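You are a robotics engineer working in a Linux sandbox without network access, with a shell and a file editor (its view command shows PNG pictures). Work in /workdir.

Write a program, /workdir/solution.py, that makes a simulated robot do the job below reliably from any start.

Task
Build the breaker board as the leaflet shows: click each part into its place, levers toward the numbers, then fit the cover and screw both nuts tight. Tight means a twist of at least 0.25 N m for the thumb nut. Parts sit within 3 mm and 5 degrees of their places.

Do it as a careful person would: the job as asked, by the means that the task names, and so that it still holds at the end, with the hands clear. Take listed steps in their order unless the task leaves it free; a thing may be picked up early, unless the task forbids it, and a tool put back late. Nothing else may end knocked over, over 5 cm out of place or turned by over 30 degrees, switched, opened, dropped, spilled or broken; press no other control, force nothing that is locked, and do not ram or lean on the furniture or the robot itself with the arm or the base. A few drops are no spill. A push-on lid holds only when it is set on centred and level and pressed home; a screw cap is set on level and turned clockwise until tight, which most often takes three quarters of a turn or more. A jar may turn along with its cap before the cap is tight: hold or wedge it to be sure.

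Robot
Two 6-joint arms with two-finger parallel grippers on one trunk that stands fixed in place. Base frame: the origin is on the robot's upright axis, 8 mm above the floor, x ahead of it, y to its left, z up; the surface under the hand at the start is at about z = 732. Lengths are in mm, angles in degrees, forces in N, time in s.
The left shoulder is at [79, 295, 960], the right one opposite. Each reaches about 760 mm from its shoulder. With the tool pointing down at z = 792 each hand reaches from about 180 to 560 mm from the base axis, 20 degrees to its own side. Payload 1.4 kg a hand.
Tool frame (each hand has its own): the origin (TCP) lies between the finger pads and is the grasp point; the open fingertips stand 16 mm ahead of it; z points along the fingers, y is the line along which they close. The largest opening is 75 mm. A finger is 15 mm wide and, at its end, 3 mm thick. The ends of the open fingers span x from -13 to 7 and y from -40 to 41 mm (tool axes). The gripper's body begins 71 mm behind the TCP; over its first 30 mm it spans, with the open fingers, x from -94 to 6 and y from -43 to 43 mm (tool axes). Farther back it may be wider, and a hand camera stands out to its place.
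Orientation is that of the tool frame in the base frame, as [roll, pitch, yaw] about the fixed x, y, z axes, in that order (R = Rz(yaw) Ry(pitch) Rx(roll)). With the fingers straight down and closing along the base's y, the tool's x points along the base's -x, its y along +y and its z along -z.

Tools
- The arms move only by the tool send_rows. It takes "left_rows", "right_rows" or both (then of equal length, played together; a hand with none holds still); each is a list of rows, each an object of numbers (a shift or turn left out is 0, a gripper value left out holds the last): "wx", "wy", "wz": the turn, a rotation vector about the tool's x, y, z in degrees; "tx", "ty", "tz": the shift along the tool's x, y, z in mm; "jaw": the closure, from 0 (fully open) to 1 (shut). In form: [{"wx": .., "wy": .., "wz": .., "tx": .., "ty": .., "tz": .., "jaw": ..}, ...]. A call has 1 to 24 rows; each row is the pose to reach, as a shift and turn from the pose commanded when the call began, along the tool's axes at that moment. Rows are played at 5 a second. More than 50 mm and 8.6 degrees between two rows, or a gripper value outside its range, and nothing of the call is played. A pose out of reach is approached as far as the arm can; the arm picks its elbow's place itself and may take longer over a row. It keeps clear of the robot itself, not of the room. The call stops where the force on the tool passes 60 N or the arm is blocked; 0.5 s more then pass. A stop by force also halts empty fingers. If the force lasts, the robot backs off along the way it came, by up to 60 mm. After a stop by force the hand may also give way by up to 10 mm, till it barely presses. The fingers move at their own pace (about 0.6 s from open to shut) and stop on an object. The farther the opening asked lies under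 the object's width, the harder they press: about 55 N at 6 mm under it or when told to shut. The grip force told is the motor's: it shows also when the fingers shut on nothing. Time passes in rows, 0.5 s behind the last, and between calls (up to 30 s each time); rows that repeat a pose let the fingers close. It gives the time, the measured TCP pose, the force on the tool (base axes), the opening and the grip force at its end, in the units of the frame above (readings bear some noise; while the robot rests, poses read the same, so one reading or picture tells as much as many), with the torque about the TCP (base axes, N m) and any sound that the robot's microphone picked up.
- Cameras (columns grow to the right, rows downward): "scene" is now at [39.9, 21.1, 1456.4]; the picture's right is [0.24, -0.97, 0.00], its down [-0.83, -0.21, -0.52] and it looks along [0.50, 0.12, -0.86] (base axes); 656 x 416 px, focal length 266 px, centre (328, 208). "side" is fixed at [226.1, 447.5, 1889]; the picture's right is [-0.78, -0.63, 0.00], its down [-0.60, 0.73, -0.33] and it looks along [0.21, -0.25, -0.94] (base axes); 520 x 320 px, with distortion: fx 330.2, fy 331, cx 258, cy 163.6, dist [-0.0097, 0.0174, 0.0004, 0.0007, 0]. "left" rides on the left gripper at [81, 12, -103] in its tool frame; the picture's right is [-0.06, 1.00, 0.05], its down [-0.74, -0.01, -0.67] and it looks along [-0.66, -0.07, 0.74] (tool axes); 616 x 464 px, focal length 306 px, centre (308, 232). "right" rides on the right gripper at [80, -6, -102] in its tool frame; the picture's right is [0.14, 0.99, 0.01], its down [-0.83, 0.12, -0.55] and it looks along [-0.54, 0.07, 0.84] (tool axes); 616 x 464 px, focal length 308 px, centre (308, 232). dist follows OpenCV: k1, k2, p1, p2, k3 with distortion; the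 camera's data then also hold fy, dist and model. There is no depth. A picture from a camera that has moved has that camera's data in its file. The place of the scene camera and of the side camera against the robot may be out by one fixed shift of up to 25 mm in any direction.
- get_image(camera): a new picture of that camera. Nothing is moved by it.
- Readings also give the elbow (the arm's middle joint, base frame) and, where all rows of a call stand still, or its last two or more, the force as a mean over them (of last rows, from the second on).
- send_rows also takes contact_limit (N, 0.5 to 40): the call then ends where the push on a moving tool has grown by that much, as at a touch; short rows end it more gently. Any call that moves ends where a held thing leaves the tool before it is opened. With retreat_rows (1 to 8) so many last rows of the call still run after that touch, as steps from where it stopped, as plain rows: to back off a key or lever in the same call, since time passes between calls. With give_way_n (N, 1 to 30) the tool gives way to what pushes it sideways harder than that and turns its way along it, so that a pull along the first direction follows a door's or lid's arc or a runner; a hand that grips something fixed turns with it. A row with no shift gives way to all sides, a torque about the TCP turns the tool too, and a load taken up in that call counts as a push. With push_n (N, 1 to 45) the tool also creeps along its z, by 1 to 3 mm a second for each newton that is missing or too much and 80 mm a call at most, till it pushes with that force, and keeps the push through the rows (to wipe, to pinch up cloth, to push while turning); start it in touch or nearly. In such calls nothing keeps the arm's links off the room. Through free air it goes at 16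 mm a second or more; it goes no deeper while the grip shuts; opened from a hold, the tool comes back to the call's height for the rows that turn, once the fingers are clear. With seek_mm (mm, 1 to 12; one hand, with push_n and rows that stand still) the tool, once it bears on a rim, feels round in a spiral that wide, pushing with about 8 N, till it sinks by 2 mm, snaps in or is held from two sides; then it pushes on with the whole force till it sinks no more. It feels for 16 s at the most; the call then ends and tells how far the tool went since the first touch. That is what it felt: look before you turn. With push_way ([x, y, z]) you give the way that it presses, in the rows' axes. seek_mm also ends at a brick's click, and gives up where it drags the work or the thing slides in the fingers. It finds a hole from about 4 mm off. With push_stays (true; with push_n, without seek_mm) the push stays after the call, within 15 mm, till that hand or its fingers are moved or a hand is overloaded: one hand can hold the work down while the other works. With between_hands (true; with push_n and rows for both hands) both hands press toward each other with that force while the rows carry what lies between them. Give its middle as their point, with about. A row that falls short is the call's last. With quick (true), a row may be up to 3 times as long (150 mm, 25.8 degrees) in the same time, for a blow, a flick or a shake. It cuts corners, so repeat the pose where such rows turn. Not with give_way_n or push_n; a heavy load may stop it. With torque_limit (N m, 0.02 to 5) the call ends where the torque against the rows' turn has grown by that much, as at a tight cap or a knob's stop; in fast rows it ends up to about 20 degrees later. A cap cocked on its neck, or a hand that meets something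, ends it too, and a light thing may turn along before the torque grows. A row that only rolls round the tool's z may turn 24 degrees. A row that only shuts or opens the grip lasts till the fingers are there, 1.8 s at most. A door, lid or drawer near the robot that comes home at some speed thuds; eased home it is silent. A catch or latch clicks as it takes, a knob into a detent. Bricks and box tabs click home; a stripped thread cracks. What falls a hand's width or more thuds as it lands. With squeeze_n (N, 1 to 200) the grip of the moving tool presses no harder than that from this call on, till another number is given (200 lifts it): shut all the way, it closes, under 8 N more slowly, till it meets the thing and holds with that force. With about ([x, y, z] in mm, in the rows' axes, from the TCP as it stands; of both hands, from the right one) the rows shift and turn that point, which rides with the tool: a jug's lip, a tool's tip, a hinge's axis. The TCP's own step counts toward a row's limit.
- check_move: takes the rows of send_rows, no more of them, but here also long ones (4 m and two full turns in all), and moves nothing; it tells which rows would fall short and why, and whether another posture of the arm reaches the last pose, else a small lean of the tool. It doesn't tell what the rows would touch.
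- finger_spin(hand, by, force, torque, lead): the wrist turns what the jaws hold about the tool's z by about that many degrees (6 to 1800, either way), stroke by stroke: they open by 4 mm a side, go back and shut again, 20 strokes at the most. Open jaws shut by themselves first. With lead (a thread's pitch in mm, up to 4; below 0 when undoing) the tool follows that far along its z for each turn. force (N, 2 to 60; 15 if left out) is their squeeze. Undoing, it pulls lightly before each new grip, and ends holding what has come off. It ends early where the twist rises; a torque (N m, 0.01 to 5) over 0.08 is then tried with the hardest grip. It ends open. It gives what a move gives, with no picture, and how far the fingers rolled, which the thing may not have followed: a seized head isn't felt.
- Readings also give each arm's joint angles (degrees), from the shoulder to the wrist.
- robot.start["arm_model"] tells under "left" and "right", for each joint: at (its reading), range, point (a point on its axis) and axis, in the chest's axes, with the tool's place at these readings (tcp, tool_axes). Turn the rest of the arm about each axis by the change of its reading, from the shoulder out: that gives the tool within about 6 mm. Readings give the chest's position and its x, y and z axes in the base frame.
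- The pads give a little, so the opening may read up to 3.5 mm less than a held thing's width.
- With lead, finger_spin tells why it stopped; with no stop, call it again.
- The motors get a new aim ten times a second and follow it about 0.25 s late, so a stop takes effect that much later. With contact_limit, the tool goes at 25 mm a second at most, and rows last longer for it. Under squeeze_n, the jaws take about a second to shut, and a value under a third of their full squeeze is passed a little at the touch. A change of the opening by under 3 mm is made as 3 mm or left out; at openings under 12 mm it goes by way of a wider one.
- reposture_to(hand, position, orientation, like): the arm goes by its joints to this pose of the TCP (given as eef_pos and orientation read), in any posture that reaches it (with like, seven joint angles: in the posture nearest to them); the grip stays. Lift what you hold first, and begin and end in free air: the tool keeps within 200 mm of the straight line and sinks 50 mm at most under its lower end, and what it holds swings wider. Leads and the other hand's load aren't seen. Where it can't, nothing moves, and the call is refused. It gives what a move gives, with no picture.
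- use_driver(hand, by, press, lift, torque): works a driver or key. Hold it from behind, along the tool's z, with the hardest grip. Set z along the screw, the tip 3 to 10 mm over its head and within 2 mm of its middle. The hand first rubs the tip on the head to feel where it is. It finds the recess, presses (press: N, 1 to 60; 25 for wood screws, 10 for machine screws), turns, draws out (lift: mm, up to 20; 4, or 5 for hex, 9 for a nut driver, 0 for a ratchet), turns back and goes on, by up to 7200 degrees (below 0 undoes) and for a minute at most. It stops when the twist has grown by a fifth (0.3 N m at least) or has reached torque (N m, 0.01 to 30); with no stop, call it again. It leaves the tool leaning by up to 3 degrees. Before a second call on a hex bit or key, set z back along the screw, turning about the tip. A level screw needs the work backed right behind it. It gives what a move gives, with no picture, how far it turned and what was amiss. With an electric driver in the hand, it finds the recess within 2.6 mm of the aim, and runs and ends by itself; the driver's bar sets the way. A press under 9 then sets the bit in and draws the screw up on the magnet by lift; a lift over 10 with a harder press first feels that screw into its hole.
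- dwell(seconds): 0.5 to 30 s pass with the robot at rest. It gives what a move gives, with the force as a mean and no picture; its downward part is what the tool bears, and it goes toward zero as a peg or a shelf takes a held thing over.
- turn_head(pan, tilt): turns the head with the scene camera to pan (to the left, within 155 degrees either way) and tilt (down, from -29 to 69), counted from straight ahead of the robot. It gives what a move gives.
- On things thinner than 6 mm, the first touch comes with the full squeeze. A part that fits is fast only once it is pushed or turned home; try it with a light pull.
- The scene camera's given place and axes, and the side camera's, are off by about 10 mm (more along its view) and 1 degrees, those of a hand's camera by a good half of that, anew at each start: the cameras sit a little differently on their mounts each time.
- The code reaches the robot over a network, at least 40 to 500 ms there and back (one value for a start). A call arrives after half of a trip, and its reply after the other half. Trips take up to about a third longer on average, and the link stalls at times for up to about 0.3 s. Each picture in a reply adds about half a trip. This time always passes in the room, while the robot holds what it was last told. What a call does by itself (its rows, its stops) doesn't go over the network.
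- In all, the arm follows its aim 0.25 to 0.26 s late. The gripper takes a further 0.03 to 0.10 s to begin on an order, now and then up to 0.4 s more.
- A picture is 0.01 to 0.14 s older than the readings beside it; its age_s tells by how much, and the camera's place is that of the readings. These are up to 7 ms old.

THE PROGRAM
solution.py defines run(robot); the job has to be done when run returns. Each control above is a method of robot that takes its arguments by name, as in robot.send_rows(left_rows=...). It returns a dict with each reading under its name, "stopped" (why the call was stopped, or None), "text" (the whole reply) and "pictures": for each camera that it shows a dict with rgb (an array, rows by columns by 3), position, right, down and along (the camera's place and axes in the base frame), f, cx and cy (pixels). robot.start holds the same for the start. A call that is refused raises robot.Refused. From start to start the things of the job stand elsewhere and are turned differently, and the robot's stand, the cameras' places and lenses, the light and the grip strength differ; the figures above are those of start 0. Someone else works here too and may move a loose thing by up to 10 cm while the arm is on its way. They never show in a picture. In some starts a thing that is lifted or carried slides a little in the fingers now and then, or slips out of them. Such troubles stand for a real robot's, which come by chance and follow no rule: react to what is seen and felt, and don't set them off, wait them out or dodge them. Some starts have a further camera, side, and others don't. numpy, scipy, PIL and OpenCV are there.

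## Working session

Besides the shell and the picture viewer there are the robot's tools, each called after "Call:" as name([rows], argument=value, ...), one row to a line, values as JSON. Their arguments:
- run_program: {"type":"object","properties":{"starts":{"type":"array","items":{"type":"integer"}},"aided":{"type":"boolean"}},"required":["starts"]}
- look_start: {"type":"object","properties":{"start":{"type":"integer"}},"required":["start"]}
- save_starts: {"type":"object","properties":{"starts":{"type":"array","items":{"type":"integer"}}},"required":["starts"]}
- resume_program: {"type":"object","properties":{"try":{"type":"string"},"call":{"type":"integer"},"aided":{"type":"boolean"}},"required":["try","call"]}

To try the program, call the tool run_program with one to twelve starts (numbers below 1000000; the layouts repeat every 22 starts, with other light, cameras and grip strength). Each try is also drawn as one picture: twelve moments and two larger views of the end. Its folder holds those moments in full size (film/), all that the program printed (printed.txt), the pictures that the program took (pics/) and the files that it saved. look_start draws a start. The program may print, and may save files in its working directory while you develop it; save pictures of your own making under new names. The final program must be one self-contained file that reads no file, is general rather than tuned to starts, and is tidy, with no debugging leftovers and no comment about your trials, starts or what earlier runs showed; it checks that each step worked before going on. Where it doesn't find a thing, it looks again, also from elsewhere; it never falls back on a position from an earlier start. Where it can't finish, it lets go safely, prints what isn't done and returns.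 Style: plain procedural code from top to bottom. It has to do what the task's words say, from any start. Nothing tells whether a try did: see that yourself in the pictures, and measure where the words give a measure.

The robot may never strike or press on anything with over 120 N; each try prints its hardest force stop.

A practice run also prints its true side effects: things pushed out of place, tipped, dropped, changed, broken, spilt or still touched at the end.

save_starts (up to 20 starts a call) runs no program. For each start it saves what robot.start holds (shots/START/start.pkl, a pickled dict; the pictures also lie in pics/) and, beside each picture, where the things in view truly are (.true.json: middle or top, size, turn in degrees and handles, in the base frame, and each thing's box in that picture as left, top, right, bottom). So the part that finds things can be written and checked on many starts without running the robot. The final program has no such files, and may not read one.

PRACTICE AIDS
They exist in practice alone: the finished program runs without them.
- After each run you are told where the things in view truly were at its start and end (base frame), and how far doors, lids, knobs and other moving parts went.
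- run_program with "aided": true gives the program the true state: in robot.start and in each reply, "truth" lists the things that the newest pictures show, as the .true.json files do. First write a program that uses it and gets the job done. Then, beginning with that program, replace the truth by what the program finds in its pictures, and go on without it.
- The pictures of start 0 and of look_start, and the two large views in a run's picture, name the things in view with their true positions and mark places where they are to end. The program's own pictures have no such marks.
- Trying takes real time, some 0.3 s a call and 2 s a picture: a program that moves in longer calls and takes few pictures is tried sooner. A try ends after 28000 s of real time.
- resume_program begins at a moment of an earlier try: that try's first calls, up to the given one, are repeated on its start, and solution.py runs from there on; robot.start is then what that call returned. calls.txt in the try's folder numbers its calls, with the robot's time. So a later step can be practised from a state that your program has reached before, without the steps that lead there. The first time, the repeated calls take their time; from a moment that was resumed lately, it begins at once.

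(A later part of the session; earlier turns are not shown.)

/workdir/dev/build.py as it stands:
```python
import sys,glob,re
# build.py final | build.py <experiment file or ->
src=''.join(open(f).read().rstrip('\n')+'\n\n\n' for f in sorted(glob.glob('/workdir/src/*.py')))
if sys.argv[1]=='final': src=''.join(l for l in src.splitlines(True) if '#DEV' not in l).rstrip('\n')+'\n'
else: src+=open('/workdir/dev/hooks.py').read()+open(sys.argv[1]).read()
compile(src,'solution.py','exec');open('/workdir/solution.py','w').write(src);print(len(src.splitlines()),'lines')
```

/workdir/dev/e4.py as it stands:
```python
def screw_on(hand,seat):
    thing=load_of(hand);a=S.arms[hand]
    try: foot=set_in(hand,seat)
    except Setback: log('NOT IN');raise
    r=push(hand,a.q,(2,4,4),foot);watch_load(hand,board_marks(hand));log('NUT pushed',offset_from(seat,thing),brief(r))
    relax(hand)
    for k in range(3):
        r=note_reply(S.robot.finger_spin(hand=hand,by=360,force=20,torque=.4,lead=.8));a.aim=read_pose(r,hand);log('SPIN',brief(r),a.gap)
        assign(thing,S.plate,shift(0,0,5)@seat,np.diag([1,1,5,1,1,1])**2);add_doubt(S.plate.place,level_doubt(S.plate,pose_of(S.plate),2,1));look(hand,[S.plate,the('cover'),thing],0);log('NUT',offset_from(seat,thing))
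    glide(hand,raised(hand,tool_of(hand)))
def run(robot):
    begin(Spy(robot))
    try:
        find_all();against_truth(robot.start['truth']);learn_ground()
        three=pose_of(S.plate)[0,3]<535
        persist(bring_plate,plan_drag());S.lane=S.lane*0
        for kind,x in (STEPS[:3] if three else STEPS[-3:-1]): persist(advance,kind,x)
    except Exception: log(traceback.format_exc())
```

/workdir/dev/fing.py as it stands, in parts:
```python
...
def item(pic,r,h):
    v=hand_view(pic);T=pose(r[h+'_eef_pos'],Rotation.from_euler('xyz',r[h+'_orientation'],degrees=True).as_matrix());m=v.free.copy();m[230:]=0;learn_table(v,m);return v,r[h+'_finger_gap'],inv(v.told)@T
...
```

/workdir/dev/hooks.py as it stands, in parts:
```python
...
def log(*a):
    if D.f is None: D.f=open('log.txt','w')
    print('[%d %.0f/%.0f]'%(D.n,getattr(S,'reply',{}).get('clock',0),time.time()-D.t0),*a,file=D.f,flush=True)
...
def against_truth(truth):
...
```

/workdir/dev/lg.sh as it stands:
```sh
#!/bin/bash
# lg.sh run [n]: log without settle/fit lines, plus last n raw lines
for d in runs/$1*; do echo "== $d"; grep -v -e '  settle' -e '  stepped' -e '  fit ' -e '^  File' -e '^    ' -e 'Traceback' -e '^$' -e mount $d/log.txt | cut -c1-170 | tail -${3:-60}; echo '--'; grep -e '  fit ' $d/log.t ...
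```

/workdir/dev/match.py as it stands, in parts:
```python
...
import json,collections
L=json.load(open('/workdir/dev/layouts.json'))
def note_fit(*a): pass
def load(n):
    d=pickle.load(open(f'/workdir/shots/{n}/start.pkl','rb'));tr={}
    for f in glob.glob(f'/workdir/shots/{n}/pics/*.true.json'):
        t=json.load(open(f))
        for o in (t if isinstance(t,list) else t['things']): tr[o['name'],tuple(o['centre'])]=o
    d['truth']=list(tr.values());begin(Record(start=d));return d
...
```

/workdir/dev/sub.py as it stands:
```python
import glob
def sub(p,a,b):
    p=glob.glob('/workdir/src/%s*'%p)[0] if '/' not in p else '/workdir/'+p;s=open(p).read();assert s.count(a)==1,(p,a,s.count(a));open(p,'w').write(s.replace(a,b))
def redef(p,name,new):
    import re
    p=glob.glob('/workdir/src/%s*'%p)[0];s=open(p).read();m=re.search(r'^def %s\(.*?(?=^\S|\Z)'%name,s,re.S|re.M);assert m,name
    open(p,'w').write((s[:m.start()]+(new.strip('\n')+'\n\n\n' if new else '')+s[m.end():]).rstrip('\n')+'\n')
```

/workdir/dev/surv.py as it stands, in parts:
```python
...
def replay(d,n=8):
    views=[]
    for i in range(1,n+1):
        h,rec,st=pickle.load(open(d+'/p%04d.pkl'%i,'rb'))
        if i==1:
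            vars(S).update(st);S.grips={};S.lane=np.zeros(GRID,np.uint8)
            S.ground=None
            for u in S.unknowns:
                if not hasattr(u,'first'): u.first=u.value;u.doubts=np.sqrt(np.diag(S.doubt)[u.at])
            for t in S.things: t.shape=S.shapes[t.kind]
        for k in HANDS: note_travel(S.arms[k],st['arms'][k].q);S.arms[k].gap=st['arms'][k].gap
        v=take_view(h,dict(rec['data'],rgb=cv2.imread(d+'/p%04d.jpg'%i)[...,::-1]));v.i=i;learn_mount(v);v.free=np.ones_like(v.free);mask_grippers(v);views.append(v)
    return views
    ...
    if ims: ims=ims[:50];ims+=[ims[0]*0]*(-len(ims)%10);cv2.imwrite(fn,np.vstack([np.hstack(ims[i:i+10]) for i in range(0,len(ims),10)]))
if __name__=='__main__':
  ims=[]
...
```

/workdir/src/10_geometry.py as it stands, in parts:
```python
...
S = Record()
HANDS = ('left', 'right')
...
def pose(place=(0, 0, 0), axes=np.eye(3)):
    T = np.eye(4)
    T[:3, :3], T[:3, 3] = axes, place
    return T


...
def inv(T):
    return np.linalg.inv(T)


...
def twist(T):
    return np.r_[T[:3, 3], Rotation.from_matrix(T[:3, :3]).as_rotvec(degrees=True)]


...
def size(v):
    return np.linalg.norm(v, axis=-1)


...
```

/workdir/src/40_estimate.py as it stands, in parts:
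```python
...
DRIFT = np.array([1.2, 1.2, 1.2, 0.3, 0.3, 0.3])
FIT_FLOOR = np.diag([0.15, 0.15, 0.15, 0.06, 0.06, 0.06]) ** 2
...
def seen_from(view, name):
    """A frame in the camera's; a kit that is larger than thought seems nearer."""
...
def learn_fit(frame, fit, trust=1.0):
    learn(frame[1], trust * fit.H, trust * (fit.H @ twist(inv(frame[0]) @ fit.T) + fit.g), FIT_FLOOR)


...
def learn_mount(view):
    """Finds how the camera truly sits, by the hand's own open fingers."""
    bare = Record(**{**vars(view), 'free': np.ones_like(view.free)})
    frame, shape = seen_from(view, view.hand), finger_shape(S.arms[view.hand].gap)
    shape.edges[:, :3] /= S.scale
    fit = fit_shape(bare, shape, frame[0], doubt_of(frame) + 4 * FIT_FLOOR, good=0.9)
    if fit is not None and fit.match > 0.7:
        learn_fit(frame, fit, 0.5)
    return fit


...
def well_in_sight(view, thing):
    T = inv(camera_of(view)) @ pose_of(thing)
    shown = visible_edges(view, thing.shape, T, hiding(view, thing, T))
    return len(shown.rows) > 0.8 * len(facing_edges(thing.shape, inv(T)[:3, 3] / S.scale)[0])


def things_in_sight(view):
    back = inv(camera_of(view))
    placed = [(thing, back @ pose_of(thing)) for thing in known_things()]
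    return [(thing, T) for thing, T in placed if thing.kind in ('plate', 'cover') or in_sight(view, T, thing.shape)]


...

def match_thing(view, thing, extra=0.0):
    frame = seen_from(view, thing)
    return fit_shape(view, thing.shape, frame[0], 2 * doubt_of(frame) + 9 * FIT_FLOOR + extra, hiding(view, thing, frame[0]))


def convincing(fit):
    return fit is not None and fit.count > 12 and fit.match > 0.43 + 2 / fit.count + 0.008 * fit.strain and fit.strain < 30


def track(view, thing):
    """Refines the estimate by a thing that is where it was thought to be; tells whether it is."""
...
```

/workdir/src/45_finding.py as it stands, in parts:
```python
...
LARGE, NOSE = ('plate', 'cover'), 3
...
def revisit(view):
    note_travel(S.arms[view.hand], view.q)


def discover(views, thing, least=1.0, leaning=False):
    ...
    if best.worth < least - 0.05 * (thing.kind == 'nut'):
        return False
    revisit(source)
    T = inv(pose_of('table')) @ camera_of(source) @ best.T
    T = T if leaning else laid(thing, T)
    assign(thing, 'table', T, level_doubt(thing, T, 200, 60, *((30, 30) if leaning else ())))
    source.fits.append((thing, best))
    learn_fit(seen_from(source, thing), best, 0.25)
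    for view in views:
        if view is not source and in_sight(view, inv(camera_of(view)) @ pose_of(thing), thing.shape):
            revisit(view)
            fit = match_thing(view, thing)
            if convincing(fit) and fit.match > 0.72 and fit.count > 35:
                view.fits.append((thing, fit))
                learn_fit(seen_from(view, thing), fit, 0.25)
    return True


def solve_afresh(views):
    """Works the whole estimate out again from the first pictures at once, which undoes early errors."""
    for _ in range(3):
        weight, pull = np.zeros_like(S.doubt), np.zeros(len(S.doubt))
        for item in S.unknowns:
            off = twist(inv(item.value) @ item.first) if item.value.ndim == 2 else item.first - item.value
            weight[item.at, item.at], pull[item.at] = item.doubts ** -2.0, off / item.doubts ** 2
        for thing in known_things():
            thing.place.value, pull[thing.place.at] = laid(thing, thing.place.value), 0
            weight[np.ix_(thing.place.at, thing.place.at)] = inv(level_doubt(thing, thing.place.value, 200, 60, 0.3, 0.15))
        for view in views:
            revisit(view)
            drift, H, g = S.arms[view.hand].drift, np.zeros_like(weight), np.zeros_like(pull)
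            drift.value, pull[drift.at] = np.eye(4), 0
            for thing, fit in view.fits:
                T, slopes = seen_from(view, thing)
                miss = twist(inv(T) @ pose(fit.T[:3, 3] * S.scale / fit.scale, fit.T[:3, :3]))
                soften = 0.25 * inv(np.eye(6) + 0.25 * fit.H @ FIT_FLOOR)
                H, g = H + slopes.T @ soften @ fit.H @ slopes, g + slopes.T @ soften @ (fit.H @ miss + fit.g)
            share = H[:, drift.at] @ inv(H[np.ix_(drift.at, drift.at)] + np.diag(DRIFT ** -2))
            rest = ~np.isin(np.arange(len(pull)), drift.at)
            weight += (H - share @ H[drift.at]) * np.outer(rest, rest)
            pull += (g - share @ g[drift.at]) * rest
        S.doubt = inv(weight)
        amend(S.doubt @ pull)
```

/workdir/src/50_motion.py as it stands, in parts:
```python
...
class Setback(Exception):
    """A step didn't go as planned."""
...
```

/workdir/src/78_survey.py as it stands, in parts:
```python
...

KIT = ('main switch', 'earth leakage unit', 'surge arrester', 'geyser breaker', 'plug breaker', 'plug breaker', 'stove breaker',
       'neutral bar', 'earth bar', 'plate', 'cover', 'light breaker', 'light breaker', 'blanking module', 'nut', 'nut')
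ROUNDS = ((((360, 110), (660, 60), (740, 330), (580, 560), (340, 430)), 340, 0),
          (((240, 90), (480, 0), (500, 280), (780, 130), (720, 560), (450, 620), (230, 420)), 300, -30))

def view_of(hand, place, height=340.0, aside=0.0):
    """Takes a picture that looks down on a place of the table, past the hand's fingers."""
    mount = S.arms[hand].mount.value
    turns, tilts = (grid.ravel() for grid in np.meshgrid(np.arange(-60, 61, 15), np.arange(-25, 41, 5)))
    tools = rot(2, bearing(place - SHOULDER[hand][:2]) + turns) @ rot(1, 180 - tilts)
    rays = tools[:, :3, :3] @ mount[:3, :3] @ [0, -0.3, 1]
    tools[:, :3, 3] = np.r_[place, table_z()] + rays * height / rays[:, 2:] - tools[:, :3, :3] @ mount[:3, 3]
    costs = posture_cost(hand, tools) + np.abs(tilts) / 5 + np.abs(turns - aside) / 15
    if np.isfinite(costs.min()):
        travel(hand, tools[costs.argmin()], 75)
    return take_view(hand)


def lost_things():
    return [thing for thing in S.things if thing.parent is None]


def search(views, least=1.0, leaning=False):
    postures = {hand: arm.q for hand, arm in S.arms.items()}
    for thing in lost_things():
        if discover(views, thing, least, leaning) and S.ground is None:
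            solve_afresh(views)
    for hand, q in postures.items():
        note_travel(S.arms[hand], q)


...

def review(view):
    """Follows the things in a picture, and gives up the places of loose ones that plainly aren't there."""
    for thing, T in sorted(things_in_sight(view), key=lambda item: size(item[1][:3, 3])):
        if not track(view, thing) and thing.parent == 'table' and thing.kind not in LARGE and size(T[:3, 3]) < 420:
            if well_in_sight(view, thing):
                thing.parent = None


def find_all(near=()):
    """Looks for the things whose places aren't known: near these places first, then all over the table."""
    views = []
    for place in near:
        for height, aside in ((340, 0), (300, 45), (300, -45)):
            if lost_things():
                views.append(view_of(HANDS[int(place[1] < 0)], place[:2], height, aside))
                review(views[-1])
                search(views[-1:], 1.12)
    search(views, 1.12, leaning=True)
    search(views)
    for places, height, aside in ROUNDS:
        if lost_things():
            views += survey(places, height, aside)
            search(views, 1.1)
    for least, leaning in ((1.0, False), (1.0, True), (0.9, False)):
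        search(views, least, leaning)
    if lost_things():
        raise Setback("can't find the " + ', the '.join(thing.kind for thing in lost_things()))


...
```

View /workdir/v/a.png

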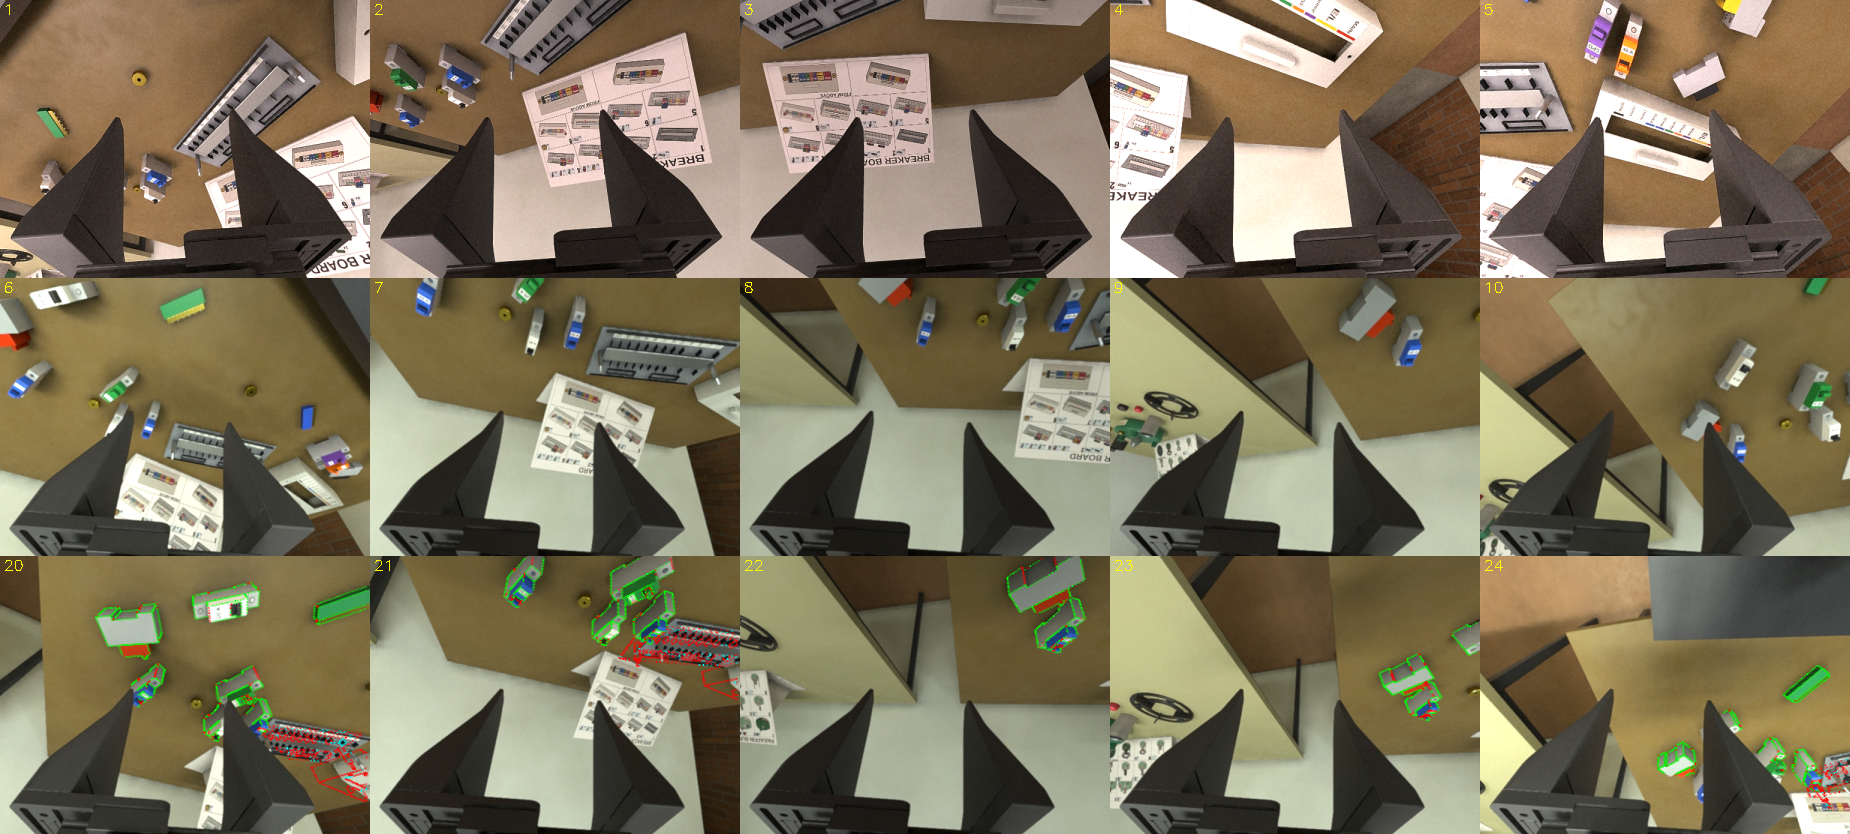

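```bash
cd /workdir && python3 - <<'EOF'
exec(open('/workdir/dev/surv.py').read().split("if __name__")[0])
views=replay('runs/017_start3',10);search(views,1.1);against_truth(json.load(open('dev/layouts.json'))['3'])
for v in views:
    revisit(v);print(v.i,'; '.join('%s %.2f/%d %.0f'%(t.kind[:5],f.match,f.count,size(twist(inv(seen_from(v,t)[0])@pose(f.T[:3,3]*S.scale/f.scale,f.T[:3,:3]))[:3])) for t,f in v.fits))
for h in HANDS: print(S.arms[h].bend.value,twist(inv(S.arms[h].mount.first)@S.arms[h].mount.value))
st=pickle.load(open('runs/015_start3/p0030.pkl','rb'))[2]
for h in HANDS: print(st['arms'][h].bend.value,twist(inv(S.arms[h].mount.first)@st['arms'][h].mount.value))
for i in(11,12,13):
  st=pickle.load(open('runs/017_start3/p%04d.pkl'%i,'rb'))[2];print(st['arms']['left'].bend.value,st['arms']['left'].q)
EOF
grep -e 'fit 1[123] ' runs/017_start3/log.txt | grep -v None | cut -c1-110
```

```text
TRUTH err 7.2 max 14.8 scale 0.994/0.997 z 746.5/745 ['earth leakage unit lost', 'surge arrester lost'] [array([-1.1, -0. , -0.7]), array([-0.6, -0.1, -0. ])]
1 plug  0.86/200 2; earth 0.79/159 4; plate 0.90/660 2; cover 0.99/49 1; light 0.87/61 4; light 0.86/136 2; nut 0.85/62 2; nut 0.82/58 3
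2 geyse 0.86/198 4; plug  0.88/202 3; plug  0.88/199 5; plate 0.93/519 1; light 0.91/147 3; nut 0.78/54 5
3 plate 0.99/307 1; cover 0.97/55 1
4 cover 0.93/271 2
5 stove 0.88/153 1; plate 0.89/354 2; cover 0.85/274 1; blank 0.98/145 0
6 main  0.98/84 2; geyse 0.81/180 2; plug  0.78/116 4; neutr 0.90/118 5; earth 0.80/101 3; plate 0.77/457 2; light 0.91/122 2; light 0.92/41 2; blank 0.86/115 3; nut 0.77/63 2; nut 0.80/63 3
7 geyse 0.77/96 1; plug  0.81/160 3; plug  0.75/105 1; plate 0.86/776 1; cover 0.96/77 3; light 0.75/93 1; nut 0.73/65 2
8 main  0.96/91 1; geyse 0.83/117 2; plug  0.81/173 1; plug  0.75/115 2; plate 0.74/116 2; light 0.94/161 4; nut 0.77/63 2
9 main  0.94/170 1; plug  0.85/194 1
10 main  0.92/140 2; geyse 0.85/205 2; plug  0.87/120 3; light 0.91/148 2; light 0.92/144 3; nut 0.74/62 3
[-1.1  -0.02 -0.75 -2.45  1.04  0.27  0.05 -0.02  0.15  0.  ] [-0.03  1.15  8.84 -0.05  0.05  0.06]
[-0.57 -0.07 -0.02 -0.59 -0.84  2.04  0.04  0.06  0.2   0.  ] [-0.55 -2.91 -3.15 -0.12 -0.11  0.07]
[-0.5  -1.94  2.01 -2.88  0.35  0.47  0.09  0.02  0.06  0.  ] [-0.32  0.44  9.5  -0.54  0.49  0.25]
[ 0.55 -0.59  0.64 -1.   -1.16  2.34  0.03  0.05  0.17  0.05] [-1.9  -6.09 -3.37  0.09 -0.04 -0.03]
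[ -1.11   0.76  -1.48  -3.09   0.24 -12.92  -0.12  -0.01  -0.05  -0.  ] [-47.67  -1.53  29.34  65.81  -0.65  43.41]
[  0.15   2.76  -2.2   -4.4   -0.48 -10.09  -0.28  -0.06  -0.13  -0.01] [-26.92  19.51  -1.16  63.67  -8.47  47.97]
[  0.17   2.77  -2.21  -4.47  -0.46 -10.1   -0.28  -0.06  -0.13  -0.01] [-0.61 22.9  -1.9  69.15 -1.95 41.9 ]
[23 66/81]     fit 11 nut no m0.00 n51 s0.0 [-0.3  0.4 -0.1  0.   0.  -0. ]
[23 66/81]     fit 11 plate OK m0.75 n252 s15.6 [-4.5 16.6  5.6  0.8 -0.1 -0.6]
[23 66/81]     fit 11 earth bar no m0.01 n162 s0.3 [ 1.4  0.9 -2.5  0.1  0.5  0. ]
[23 66/81]     fit 11 plug breaker no m0.28 n20 s0.1 [ 0.2 -1.5 -0.  -0.   0.  -0.2]
[25 70/85]     fit 12 nut no m0.00 n48 s0.0 [-0.4 -0.3  0.1 -0.   0.   0. ]
[25 70/86]     fit 12 plate no m0.96 n482 s44.6 [ 11.6 -28.3  -0.5  -2.9  -1.4  -0.9]
[25 70/86]     fit 12 nut no m0.27 n63 s5.5 [-10.9  -6.3   2.5  -0.    1.2   1. ]
[25 70/86]     fit 12 plug breaker no m0.04 n184 s0.1 [-0.4  1.7  0.6  0.   0.   0.2]
[25 70/86]     fit 12 earth bar no m0.00 n165 s0.6 [-2.1  2.6 -6.4  0.3  0.3  0.1]
[25 70/86]     fit 12 geyser breaker no m0.03 n202 s1.4 [-7.8  5.  -1.8  0.3  0.3 -0.6]
[25 70/86]     fit 12 light breaker no m0.31 n144 s5.7 [ 8.1 16.4  3.7  0.3  0.2  1.9]
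[25 70/86]     fit 12 light breaker no m0.16 n26 s0.6 [ 1.8  3.9  3.7  0.3 -0.2  0.1]
[25 70/86]     fit 12 plug breaker no m0.37 n171 s15.0 [ 10.3  16.5 -22.2   1.7  -0.9   0.3]
[25 70/87]     fit 12 main switch no m0.14 n239 s10.1 [ 20.2  10.4 -10.2   0.8  -0.9  -1.1]
[27 74/90]     fit 13 cover no m0.20 n128 s1.0 [ 0.4 -3.   2.8  0.1  0.  -0.2]
[27 74/90]     fit 13 nut no m0.00 n48 s0.0 [-0.1  0.8 -0.2  0.  -0.  -0.1]
[27 74/90]     fit 13 plate OK m0.59 n669 s15.0 [-2.  16.9  8.2  0.5 -1.8 -0.4]
[27 74/91]     fit 13 geyser breaker no m0.00 n69 s0.2 [ 1.   2.3  0.2 -0.  -0.  -0.2]
[27 74/91]     fit 13 main switch no m0.07 n32 s0.6 [ 1.   3.5  0.9 -0.  -0.1 -0. ]
```

```bash
cd /workdir && python3 - <<'EOF'
exec(open('dev/sub.py').read())
sub('78',"""KIT = ('main switch', 'earth leakage unit', 'surge arrester', 'geyser breaker', 'plug breaker', 'plug breaker', 'stove breaker',
       'neutral bar', 'earth bar', 'plate', 'cover',""","""KIT = ('plate', 'main switch', 'earth leakage unit', 'surge arrester', 'geyser breaker', 'plug breaker', 'plug breaker',
       'stove breaker', 'neutral bar', 'earth bar', 'cover',""")
sub('78',"""ROUNDS = ((((360, 110), (660, 60), (740, 330), (580, 560), (340, 430)), 340, 0),
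          (((240, 90), (480, 0), (500, 280), (780, 130), (720, 560), (450, 620), (230, 420)), 300, -30))""",
"""ROUNDS = ((((330, 110), (590, 110), (700, 380), (490, 480), (250, 430)), 345, 0),
          (((240, 90), (450, 0), (430, 280), (700, 150), (680, 580), (420, 620), (180, 480)), 320, -30))""")
sub('78',"np.abs(tilts) / 5","np.abs(tilts) / 8")
sub('40',"""        learn_fit(frame, fit, 0.5)
    return fit
""","""        view.fits.append((view.hand, fit))
        learn_fit(frame, fit, 0.5)
""")
sub('45',"if convincing(fit) and fit.match > 0.72 and fit.count > 35:","if convincing(fit) and fit.match > 0.7 + 0.008 * fit.strain and fit.count > 45:")
sub('45',"""                miss = twist(inv(T) @ pose(fit.T[:3, 3] * S.scale / fit.scale, fit.T[:3, :3]))
                soften = 0.25 * inv(np.eye(6) + 0.25 * fit.H @ FIT_FLOOR)
""","""                miss = twist(inv(T) @ pose(fit.T[:3, 3] * (1 if thing in HANDS else S.scale / fit.scale), fit.T[:3, :3]))
                slack = FIT_FLOOR + (slopes[:, drift.at] * DRIFT ** 2) @ slopes[:, drift.at].T
                strain = miss @ np.linalg.solve(4 * np.eye(6) + fit.H @ slack, fit.H @ miss)
                soften = inv(4 * np.eye(6) + fit.H @ FIT_FLOOR) / (1 + (strain / 25) ** 2)
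""")
sub('78',"""    if lost_things():
        raise Setback("can't find""","""    log('FOUND', [t.kind for t in lost_things()])  #DEV
    if lost_things():
        raise Setback("can't find""")
sub('dev/surv.py',"            S.ground=None\n","            S.ground=None;S.things.sort(key=lambda t:KIT.index(t.kind))\n")
EOF
tail -12 runs/017_start1/log.txt | cut -c1-150
```

```text
                ~~~~~~~~~^^^^^^^^^^^^^
  File "solution.py", line 659, in seen_from
    T, slopes = relative(chain(frame_of(view.hand), mount.value, mount), frame_of(name))
                                                                         ~~~~~~~~^^^^^^
  File "solution.py", line 632, in frame_of
    return chain(frame_of(name.parent), name.place.value, name.place)
                 ~~~~~~~~^^^^^^^^^^^^^
  File "solution.py", line 632, in frame_of
    return chain(frame_of(name.parent), name.place.value, name.place)
                          ^^^^^^^^^^^
AttributeError: 'NoneType' object has no attribute 'parent'
```

```bash
cd /workdir && python3 - <<'EOF'
exec(open('dev/sub.py').read())
sub('78',"""    for thing in lost_things():
        if discover""","""    for view in views:
        view.fits = [(thing, fit) for thing, fit in view.fits if thing not in lost_things()]
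    for thing in lost_things():
        if discover""")
redef('78','review','''
def review(view):
    """Follows the things in a picture, and gives up the places of small loose ones that plainly aren't there."""
    for thing, T in sorted(things_in_sight(view), key=lambda item: size(item[1][:3, 3]) + 400 * (item[0].kind == 'nut')):
        if size(T[:3, 3]) < 520 and not track(view, thing) and thing.parent == 'table' and thing.kind not in LARGE:
            if well_in_sight(view, thing) and getattr(match_thing(view, thing), 'match', 1) < 0.4:
                thing.parent = None
''')
sub('40',"def match_thing(view, thing, extra=0.0):","def match_thing(view, thing):");sub('40'," + 9 * FIT_FLOOR + extra,"," + 9 * FIT_FLOOR,")
EOF
python3 dev/build.py dev/e4.py
```

```text
2086 lines
```

Call:
run_program(starts=[1,3], aided=true)

```text
start 1: the program ran to its end; ended at 499 s after 293 calls; force stops 0; side effects: none; picture: runs/018_start1/film.png
truly, at the start (base frame, mm): breaker board back plate middle [562.0, 89.0, 766.0], turned -88.0 degrees; breaker board cover middle [529.0, 414.0, 765.0], turned -88.0 degrees; main switch middle [384.0, 523.0, 750.0], turned -8.0 degrees; earth leakage unit middle [586.0, -500.0, 750.0], turned -19.0 degrees; surge arrester middle [408.0, 199.0, 767.0], turned 122.0 degrees; stove circuit breaker middle [621.0, -122.0, 767.0], turned -88.0 degrees; geyser circuit breaker middle [395.0, 393.0, 767.0], turned -108.0 degrees; plug circuit breaker middle [549.0, -179.0, 767.0], turned -66.0 degrees; plug circuit breaker middle [528.0, -409.0, 767.0], turned 125.0 degrees; light circuit breaker middle [529.0, -319.0, 767.0], turned -62.0 degrees; light circuit breaker middle [411.0, -370.0, 767.0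], turned -72.0 degrees; blanking module middle [234.0, 434.0, 741.0], turned -169.0 degrees; neutral bar middle [396.0, 311.0, 738.0], turned -93.0 degrees; earth bar middle [411.0, -133.0, 738.0], turned -49.0 degrees; thumb nut middle [414.0, -232.0, 739.0], turned 173.0 degrees; thumb nut middle [413.0, 129.0, 739.0], turned -9.0 degrees
truly, at the end (base frame, mm): breaker board back plate middle [350.0, 47.0, 766.0], turned -83.0 degrees; breaker board cover middle [350.0, 47.0, 770.0], turned -83.0 degrees; main switch middle [384.0, 523.0, 750.0], turned -8.0 degrees; earth leakage unit middle [586.0, -500.0, 750.0], turned -19.0 degrees; surge arrester middle [281.0, 305.0, 767.0], turned 53.0 degrees; stove circuit breaker middle [621.0, -122.0, 767.0], turned -88.0 degrees; geyser circuit breaker middle [395.0, 393.0, 767.0], turned -108.0 degrees; plug circuit breaker middle [549.0, -179.0, 767.0], turned -66.0 degrees; plug circuit breaker middle [528.0, -409.0, 767.0], turned 125.0 degrees; light circuit breaker middle [529.0, -319.0, 767.0], turned -62.0 degrees; light circuit breaker middle [411.0, -370.0, 767.0], turned -72.0 degrees; blanking module middle [234.0, 434.0, 741.0], turned -169.0 degrees; neutral bar middle [396.0, 311.0, 738.0], turned -93.0 degrees; earth bar middle [392.0, -306.0, 738.0], turned 23.0 degrees; thumb nut middle [414.0, -232.0, 739.0], turned 173.0 degrees; thumb nut middle [356.0, 141.0, 745.0], turned 144.0 degrees

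start 3: the program ran to its end; ended at 607 s after 384 calls; force stops 0; side effects: none; picture: runs/018_start3/film.png
truly, at the start (base frame, mm): breaker board back plate middle [514.0, 135.0, 780.0], turned -68.0 degrees; breaker board cover middle [465.0, 485.0, 779.0], turned -94.0 degrees; main switch middle [496.0, -396.0, 764.0], turned 41.0 degrees; earth leakage unit middle [191.0, 490.0, 764.0], turned -83.0 degrees; surge arrester middle [302.0, 327.0, 781.0], turned -100.0 degrees; stove circuit breaker middle [311.0, 366.0, 781.0], turned 88.0 degrees; geyser circuit breaker middle [470.0, -192.0, 781.0], turned -108.0 degrees; plug circuit breaker middle [574.0, -337.0, 781.0], turned 76.0 degrees; plug circuit breaker middle [514.0, -92.0, 781.0], turned 104.0 degrees; light circuit breaker middle [378.0, -318.0, 781.0], turned -133.0 degrees; light circuit breaker middle [569.0, -154.0, 781.0], turned 96.0 degrees; blanking module middle [324.0, 501.0, 754.0], turned 50.0 degrees; neutral bar middle [279.0, 206.0, 751.0], turned -120.0 degrees; earth bar middle [285.0, -170.0, 751.0], turned 148.0 degrees; thumb nut middle [567.0, -217.0, 752.0], turned 8.0 degrees; thumb nut middle [316.0, 37.0, 752.0], turned 81.0 degrees
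truly, at the end (base frame, mm): breaker board back plate middle [350.0, 41.0, 780.0], turned -91.0 degrees; breaker board cover middle [465.0, 485.0, 779.0], turned -94.0 degrees; main switch middle [496.0, -396.0, 764.0], turned 41.0 degrees; earth leakage unit middle [191.0, 490.0, 764.0], turned -83.0 degrees; surge arrester middle [301.0, 327.0, 781.0], turned -100.0 degrees; stove circuit breaker middle [311.0, 366.0, 781.0], turned 88.0 degrees; geyser circuit breaker middle [470.0, -192.0, 781.0], turned -108.0 degrees; plug circuit breaker middle [574.0, -337.0, 781.0], turned 76.0 degrees; plug circuit breaker middle [514.0, -92.0, 781.0], turned 104.0 degrees; light circuit breaker middle [378.0, -318.0, 781.0], turned -133.0 degrees; light circuit breaker middle [569.0, -154.0, 781.0], turned 96.0 degrees; blanking module middle [324.0, 501.0, 754.0], turned 50.0 degrees; neutral bar middle [344.0, 289.0, 759.0], turned -159.0 degrees; earth bar middle [285.0, -170.0, 751.0], turned 148.0 degrees; thumb nut middle [567.0, -217.0, 752.0], turned 8.0 degrees; thumb nut middle [219.0, 283.0, 752.0], turned 138.0 degrees
```

```bash
cd /workdir && dev/lg.sh 018 2 200 | grep -v -e round -e pinch -e '^ \[' -e guess -e CHECK -e DRAG -e held -e FOUND | cut -c1-140
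```

```text
== runs/018_start1
[51 113/143] TRUTH err 8.9 max 11.2 scale 0.956/0.957 z 733.5/732 [] [array([-0.2, -0.1, -0.3]), array([-0.1, -0.4, -0.1])]
[51 113/145] PLAN surge arrester left cost 8.0 spot [268.   312.   733.46] q [-14.  33.  19.  33.   5. -46.]
[79 167/199] PLAN nut left cost 8.9 spot [304.   368.   730.48] q [-29.  41.  13.  34.  -7.  76.]
[81 172/204] SETBACK the nut isn't where it was
[89 183/213] PLAN nut left cost 9.3 spot [304.   372.   730.29] q [-23.  42.  11.  32.   6. -53.]
[113 218/255] PLAN earth bar right cost 19.2 spot [ 382.69 -291.38  736.03] q [20. 44.  9. 37.  0. 68.]
[165 296/336] CUT left hand out of reach, approached as far as the arm can: row 23 (row 23: the arm would meet the robot's body; short by 11
[165 296/336] SETBACK a move was cut short
[171 306/348] PLAN cover left cost 19.3 spot [520.   224.   730.32] q [-2. 33. 27. -8.  3. -3.]
[196 347/389] PLAN cover left cost 6.3 spot False q [ -5.  56. -27.  55. -22.  75.]
[232 394/443]   ABOVE 0 [ 1.77  3.2  22.62  0.91  0.01  0.08] [0.33 0.29 1.  ]
[234 396/447]   DOWN cover left 0 0 [ 0.51  1.63 17.77  0.32  0.44  0.07]
[241 404/457]   ABOVE 1 [ 2.44  1.71 21.6   0.19 -0.14 -0.18] [0.34 0.3  1.  ]
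[243 406/460]   DOWN cover left 1 0 [-1.09 -2.36 11.24 -0.88  0.77 -0.18]
[245 408/464]   PUSHED [-0.26 -0.72  0.19 -0.27  0.25 -0.13] [0.3 0.9 3.5] False
[246 409/466]   press 12 [-3.8  2.1  9.9] False
[248 410/469]   SEATED cover left [ 1.25  0.64  0.29 -0.01 -0.24 -0.2 ]
[251 415/474] PLAN nut left cost 3.5 spot False q [ 9. 27. 41. 22.  0. 48.]
[279 453/517]   ABOVE 0 [ 3.1   4.01 19.95  0.56 -0.04  0.1 ] [0.34 0.49 1.  ]
[281 455/521]   DOWN nut left 0 0 [ 0.57 -0.76 11.85 -1.1   0.89  0.18]
[283 458/527]   DOWN nut left 0 1 [-0.29  1.66 10.07 -0.58  1.26  0.17]
[285 460/531] NUT pushed [-0.13  1.97 10.06 -0.52  1.26  0.16] left joints allow a turn about the tool's z of: [160.0, -90.0]
[287 491/557] SPIN fingers rolled: 140.0 | strokes: 2 | stopped: the grip shut on nothing 0.0
[288 491/559] NUT [ 0. -0.  5. -0. -0.  0.]
[289 494/561] SPIN fingers rolled: 0.0 | strokes: 0 | stopped: the jaws are shut, and hold nothing 0.0
[290 494/562] NUT [ 0. -0.  5.  0.  0.  0.]
[291 496/563] SPIN fingers rolled: 0.0 | strokes: 0 | stopped: the jaws are shut, and hold nothing 0.0
[292 496/564] NUT [0. 0. 5. 0. 0. 0.]
--
[292 496/564]     fit 85 cover OK m0.73 n249 s0.0 [ 0.  -0.  -0.1 -0.1 -0.   0. ]
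[292 496/564]     fit 85 nut no m0.05 n35 s0.0 [ 0.2 -0.1  0.2  0.   0.1 -0. ]
== runs/018_start3
[49 108/131] TRUTH err 8.4 max 15.2 scale 0.995/0.997 z 746.5/745 [] [array([-1.2, -0.2, -0.7]), array([-0.5, -0.1, -0.7])]
[49 108/132] PLAN nut left cost 8.5 spot [232.   272.   746.53] q [-51.  40.  12.  38.  -0.  69.]
[74 164/185] PLAN neutral bar left cost 18.4 spot [242.03 193.87 750.49] q [-33.  18.  51.  21.   0.  88.]
[128 250/271] CUT right hand out of reach, approached as far as the arm can: row 22 (row 22: the arm would meet the robot's body; short by 1
[128 250/271] SETBACK a move was cut short
[134 260/284] PLAN neutral bar right cost 10.4 spot False q [ 69.  44.  13.  -4.   8. -10.]
[154 292/313]   meeting 5.372097571753756 168 [[ -0.83   0.35  -0.43 370.  ]
[209 379/427]   ABOVE 0 [-11.69   8.23  10.59   1.19  -0.44   3.21] [0.28 0.4  1.  ]
[211 380/430]   DOWN neutral bar left 0 0 [-24.01  10.87   5.91   0.59  -0.09   5.56]
[233 409/466]   ABOVE 1 [-10.43   8.63  11.67   0.3   -0.83   3.23] [0.27 0.38 1.  ]
[235 411/470]   DOWN neutral bar left 1 0 [-22.97   9.11   5.57  -0.63  -0.18   5.37]
[257 439/505]   ABOVE 2 [-11.14   6.89  11.12   0.29  -0.68   3.44] [0.27 0.38 1.  ]
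[259 441/508]   DOWN neutral bar left 2 0 [-23.65   9.28   5.31  -0.43  -0.22   5.58]
[281 470/543]   ABOVE 3 [-11.42   7.49  11.36   0.3   -0.52   3.27] [0.27 0.38 1.  ]
[283 472/546]   DOWN neutral bar left 3 0 [-24.54  10.22   5.09  -0.48  -0.04   5.56]
[305 500/582]   ABOVE 4 [-9.08  7.65 11.26  0.6  -0.74  3.15] [0.27 0.38 1.  ]
[307 502/586]   DOWN neutral bar left 4 0 [-22.17   9.72   5.13  -0.21  -0.24   5.47]
[329 531/618]   ABOVE 5 [-12.76   7.91  11.06   0.61  -0.43   3.58] [0.27 0.38 1.  ]
[331 532/621]   DOWN neutral bar left 5 0 [-24.42   9.84   5.27  -0.13  -0.07   5.56]
[353 561/656]   ABOVE 6 [-12.13   7.45  10.66   0.53  -0.57   3.5 ] [0.28 0.38 1.  ]
[355 563/660]   DOWN neutral bar left 6 0 [-24.52   9.57   5.09  -0.24   0.04   5.79]
[356 565/662] SETBACK the neutral bar won't go into its place
[372 592/697] PLAN neutral bar left cost inf spot False q [   0.  144.  -76. -159.   -0. -160.]
[372 592/697] SETBACK no hand can get at the neutral bar
[378 600/703] PLAN neutral bar left cost inf spot False q [   0.  144.  -76. -159.   -0. -160.]
[378 600/703] SETBACK no hand can get at the neutral bar
[384 607/709] PLAN neutral bar left cost inf spot False q [   0.  144.  -76. -159.   -0. -160.]
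[384 607/709] SETBACK no hand can get at the neutral bar
<run_path>.Setback: no hand can get at the neutral bar
--
[371 589/695]     fit 92 plate OK m0.82 n32 s5.5 [-1.7  3.1 -3.  -0.3  0.3  0.5]
[371 589/695]     fit 92 neutral bar OK m0.65 n115 s0.6 [-0.6  1.7  0.8 -0.2  0.  -0.2]
```

```bash
cd /workdir && wc -l src/*.py dev/*.py
```

```text
   163 src/10_geometry.py
    76 src/20_shapes.py
    86 src/25_parts.py
   234 src/30_vision.py
   252 src/40_estimate.py
   183 src/45_finding.py
   144 src/50_motion.py
   360 src/60_planning.py
   201 src/70_handling.py
    87 src/75_fitting.py
   100 src/78_survey.py
    79 src/80_job.py
    20 src/90_begin.py
    40 dev/armerr.py
    82 dev/base0.py
     6 dev/build.py
    35 dev/det.py
    39 dev/dims.py
    44 dev/e1.py
    45 dev/e2.py
    20 dev/e3.py
    18 dev/e4.py
     4 dev/e5.py
    34 dev/fing.py
    67 dev/hooks.py
    25 dev/lib.py
    27 dev/maps.py
    34 dev/match.py
    15 dev/mont.py
    35 dev/off0.py
    33 dev/par.py
    42 dev/plan.py
    19 dev/show.py
     7 dev/sub.py
    35 dev/surv.py
  2691 total
```

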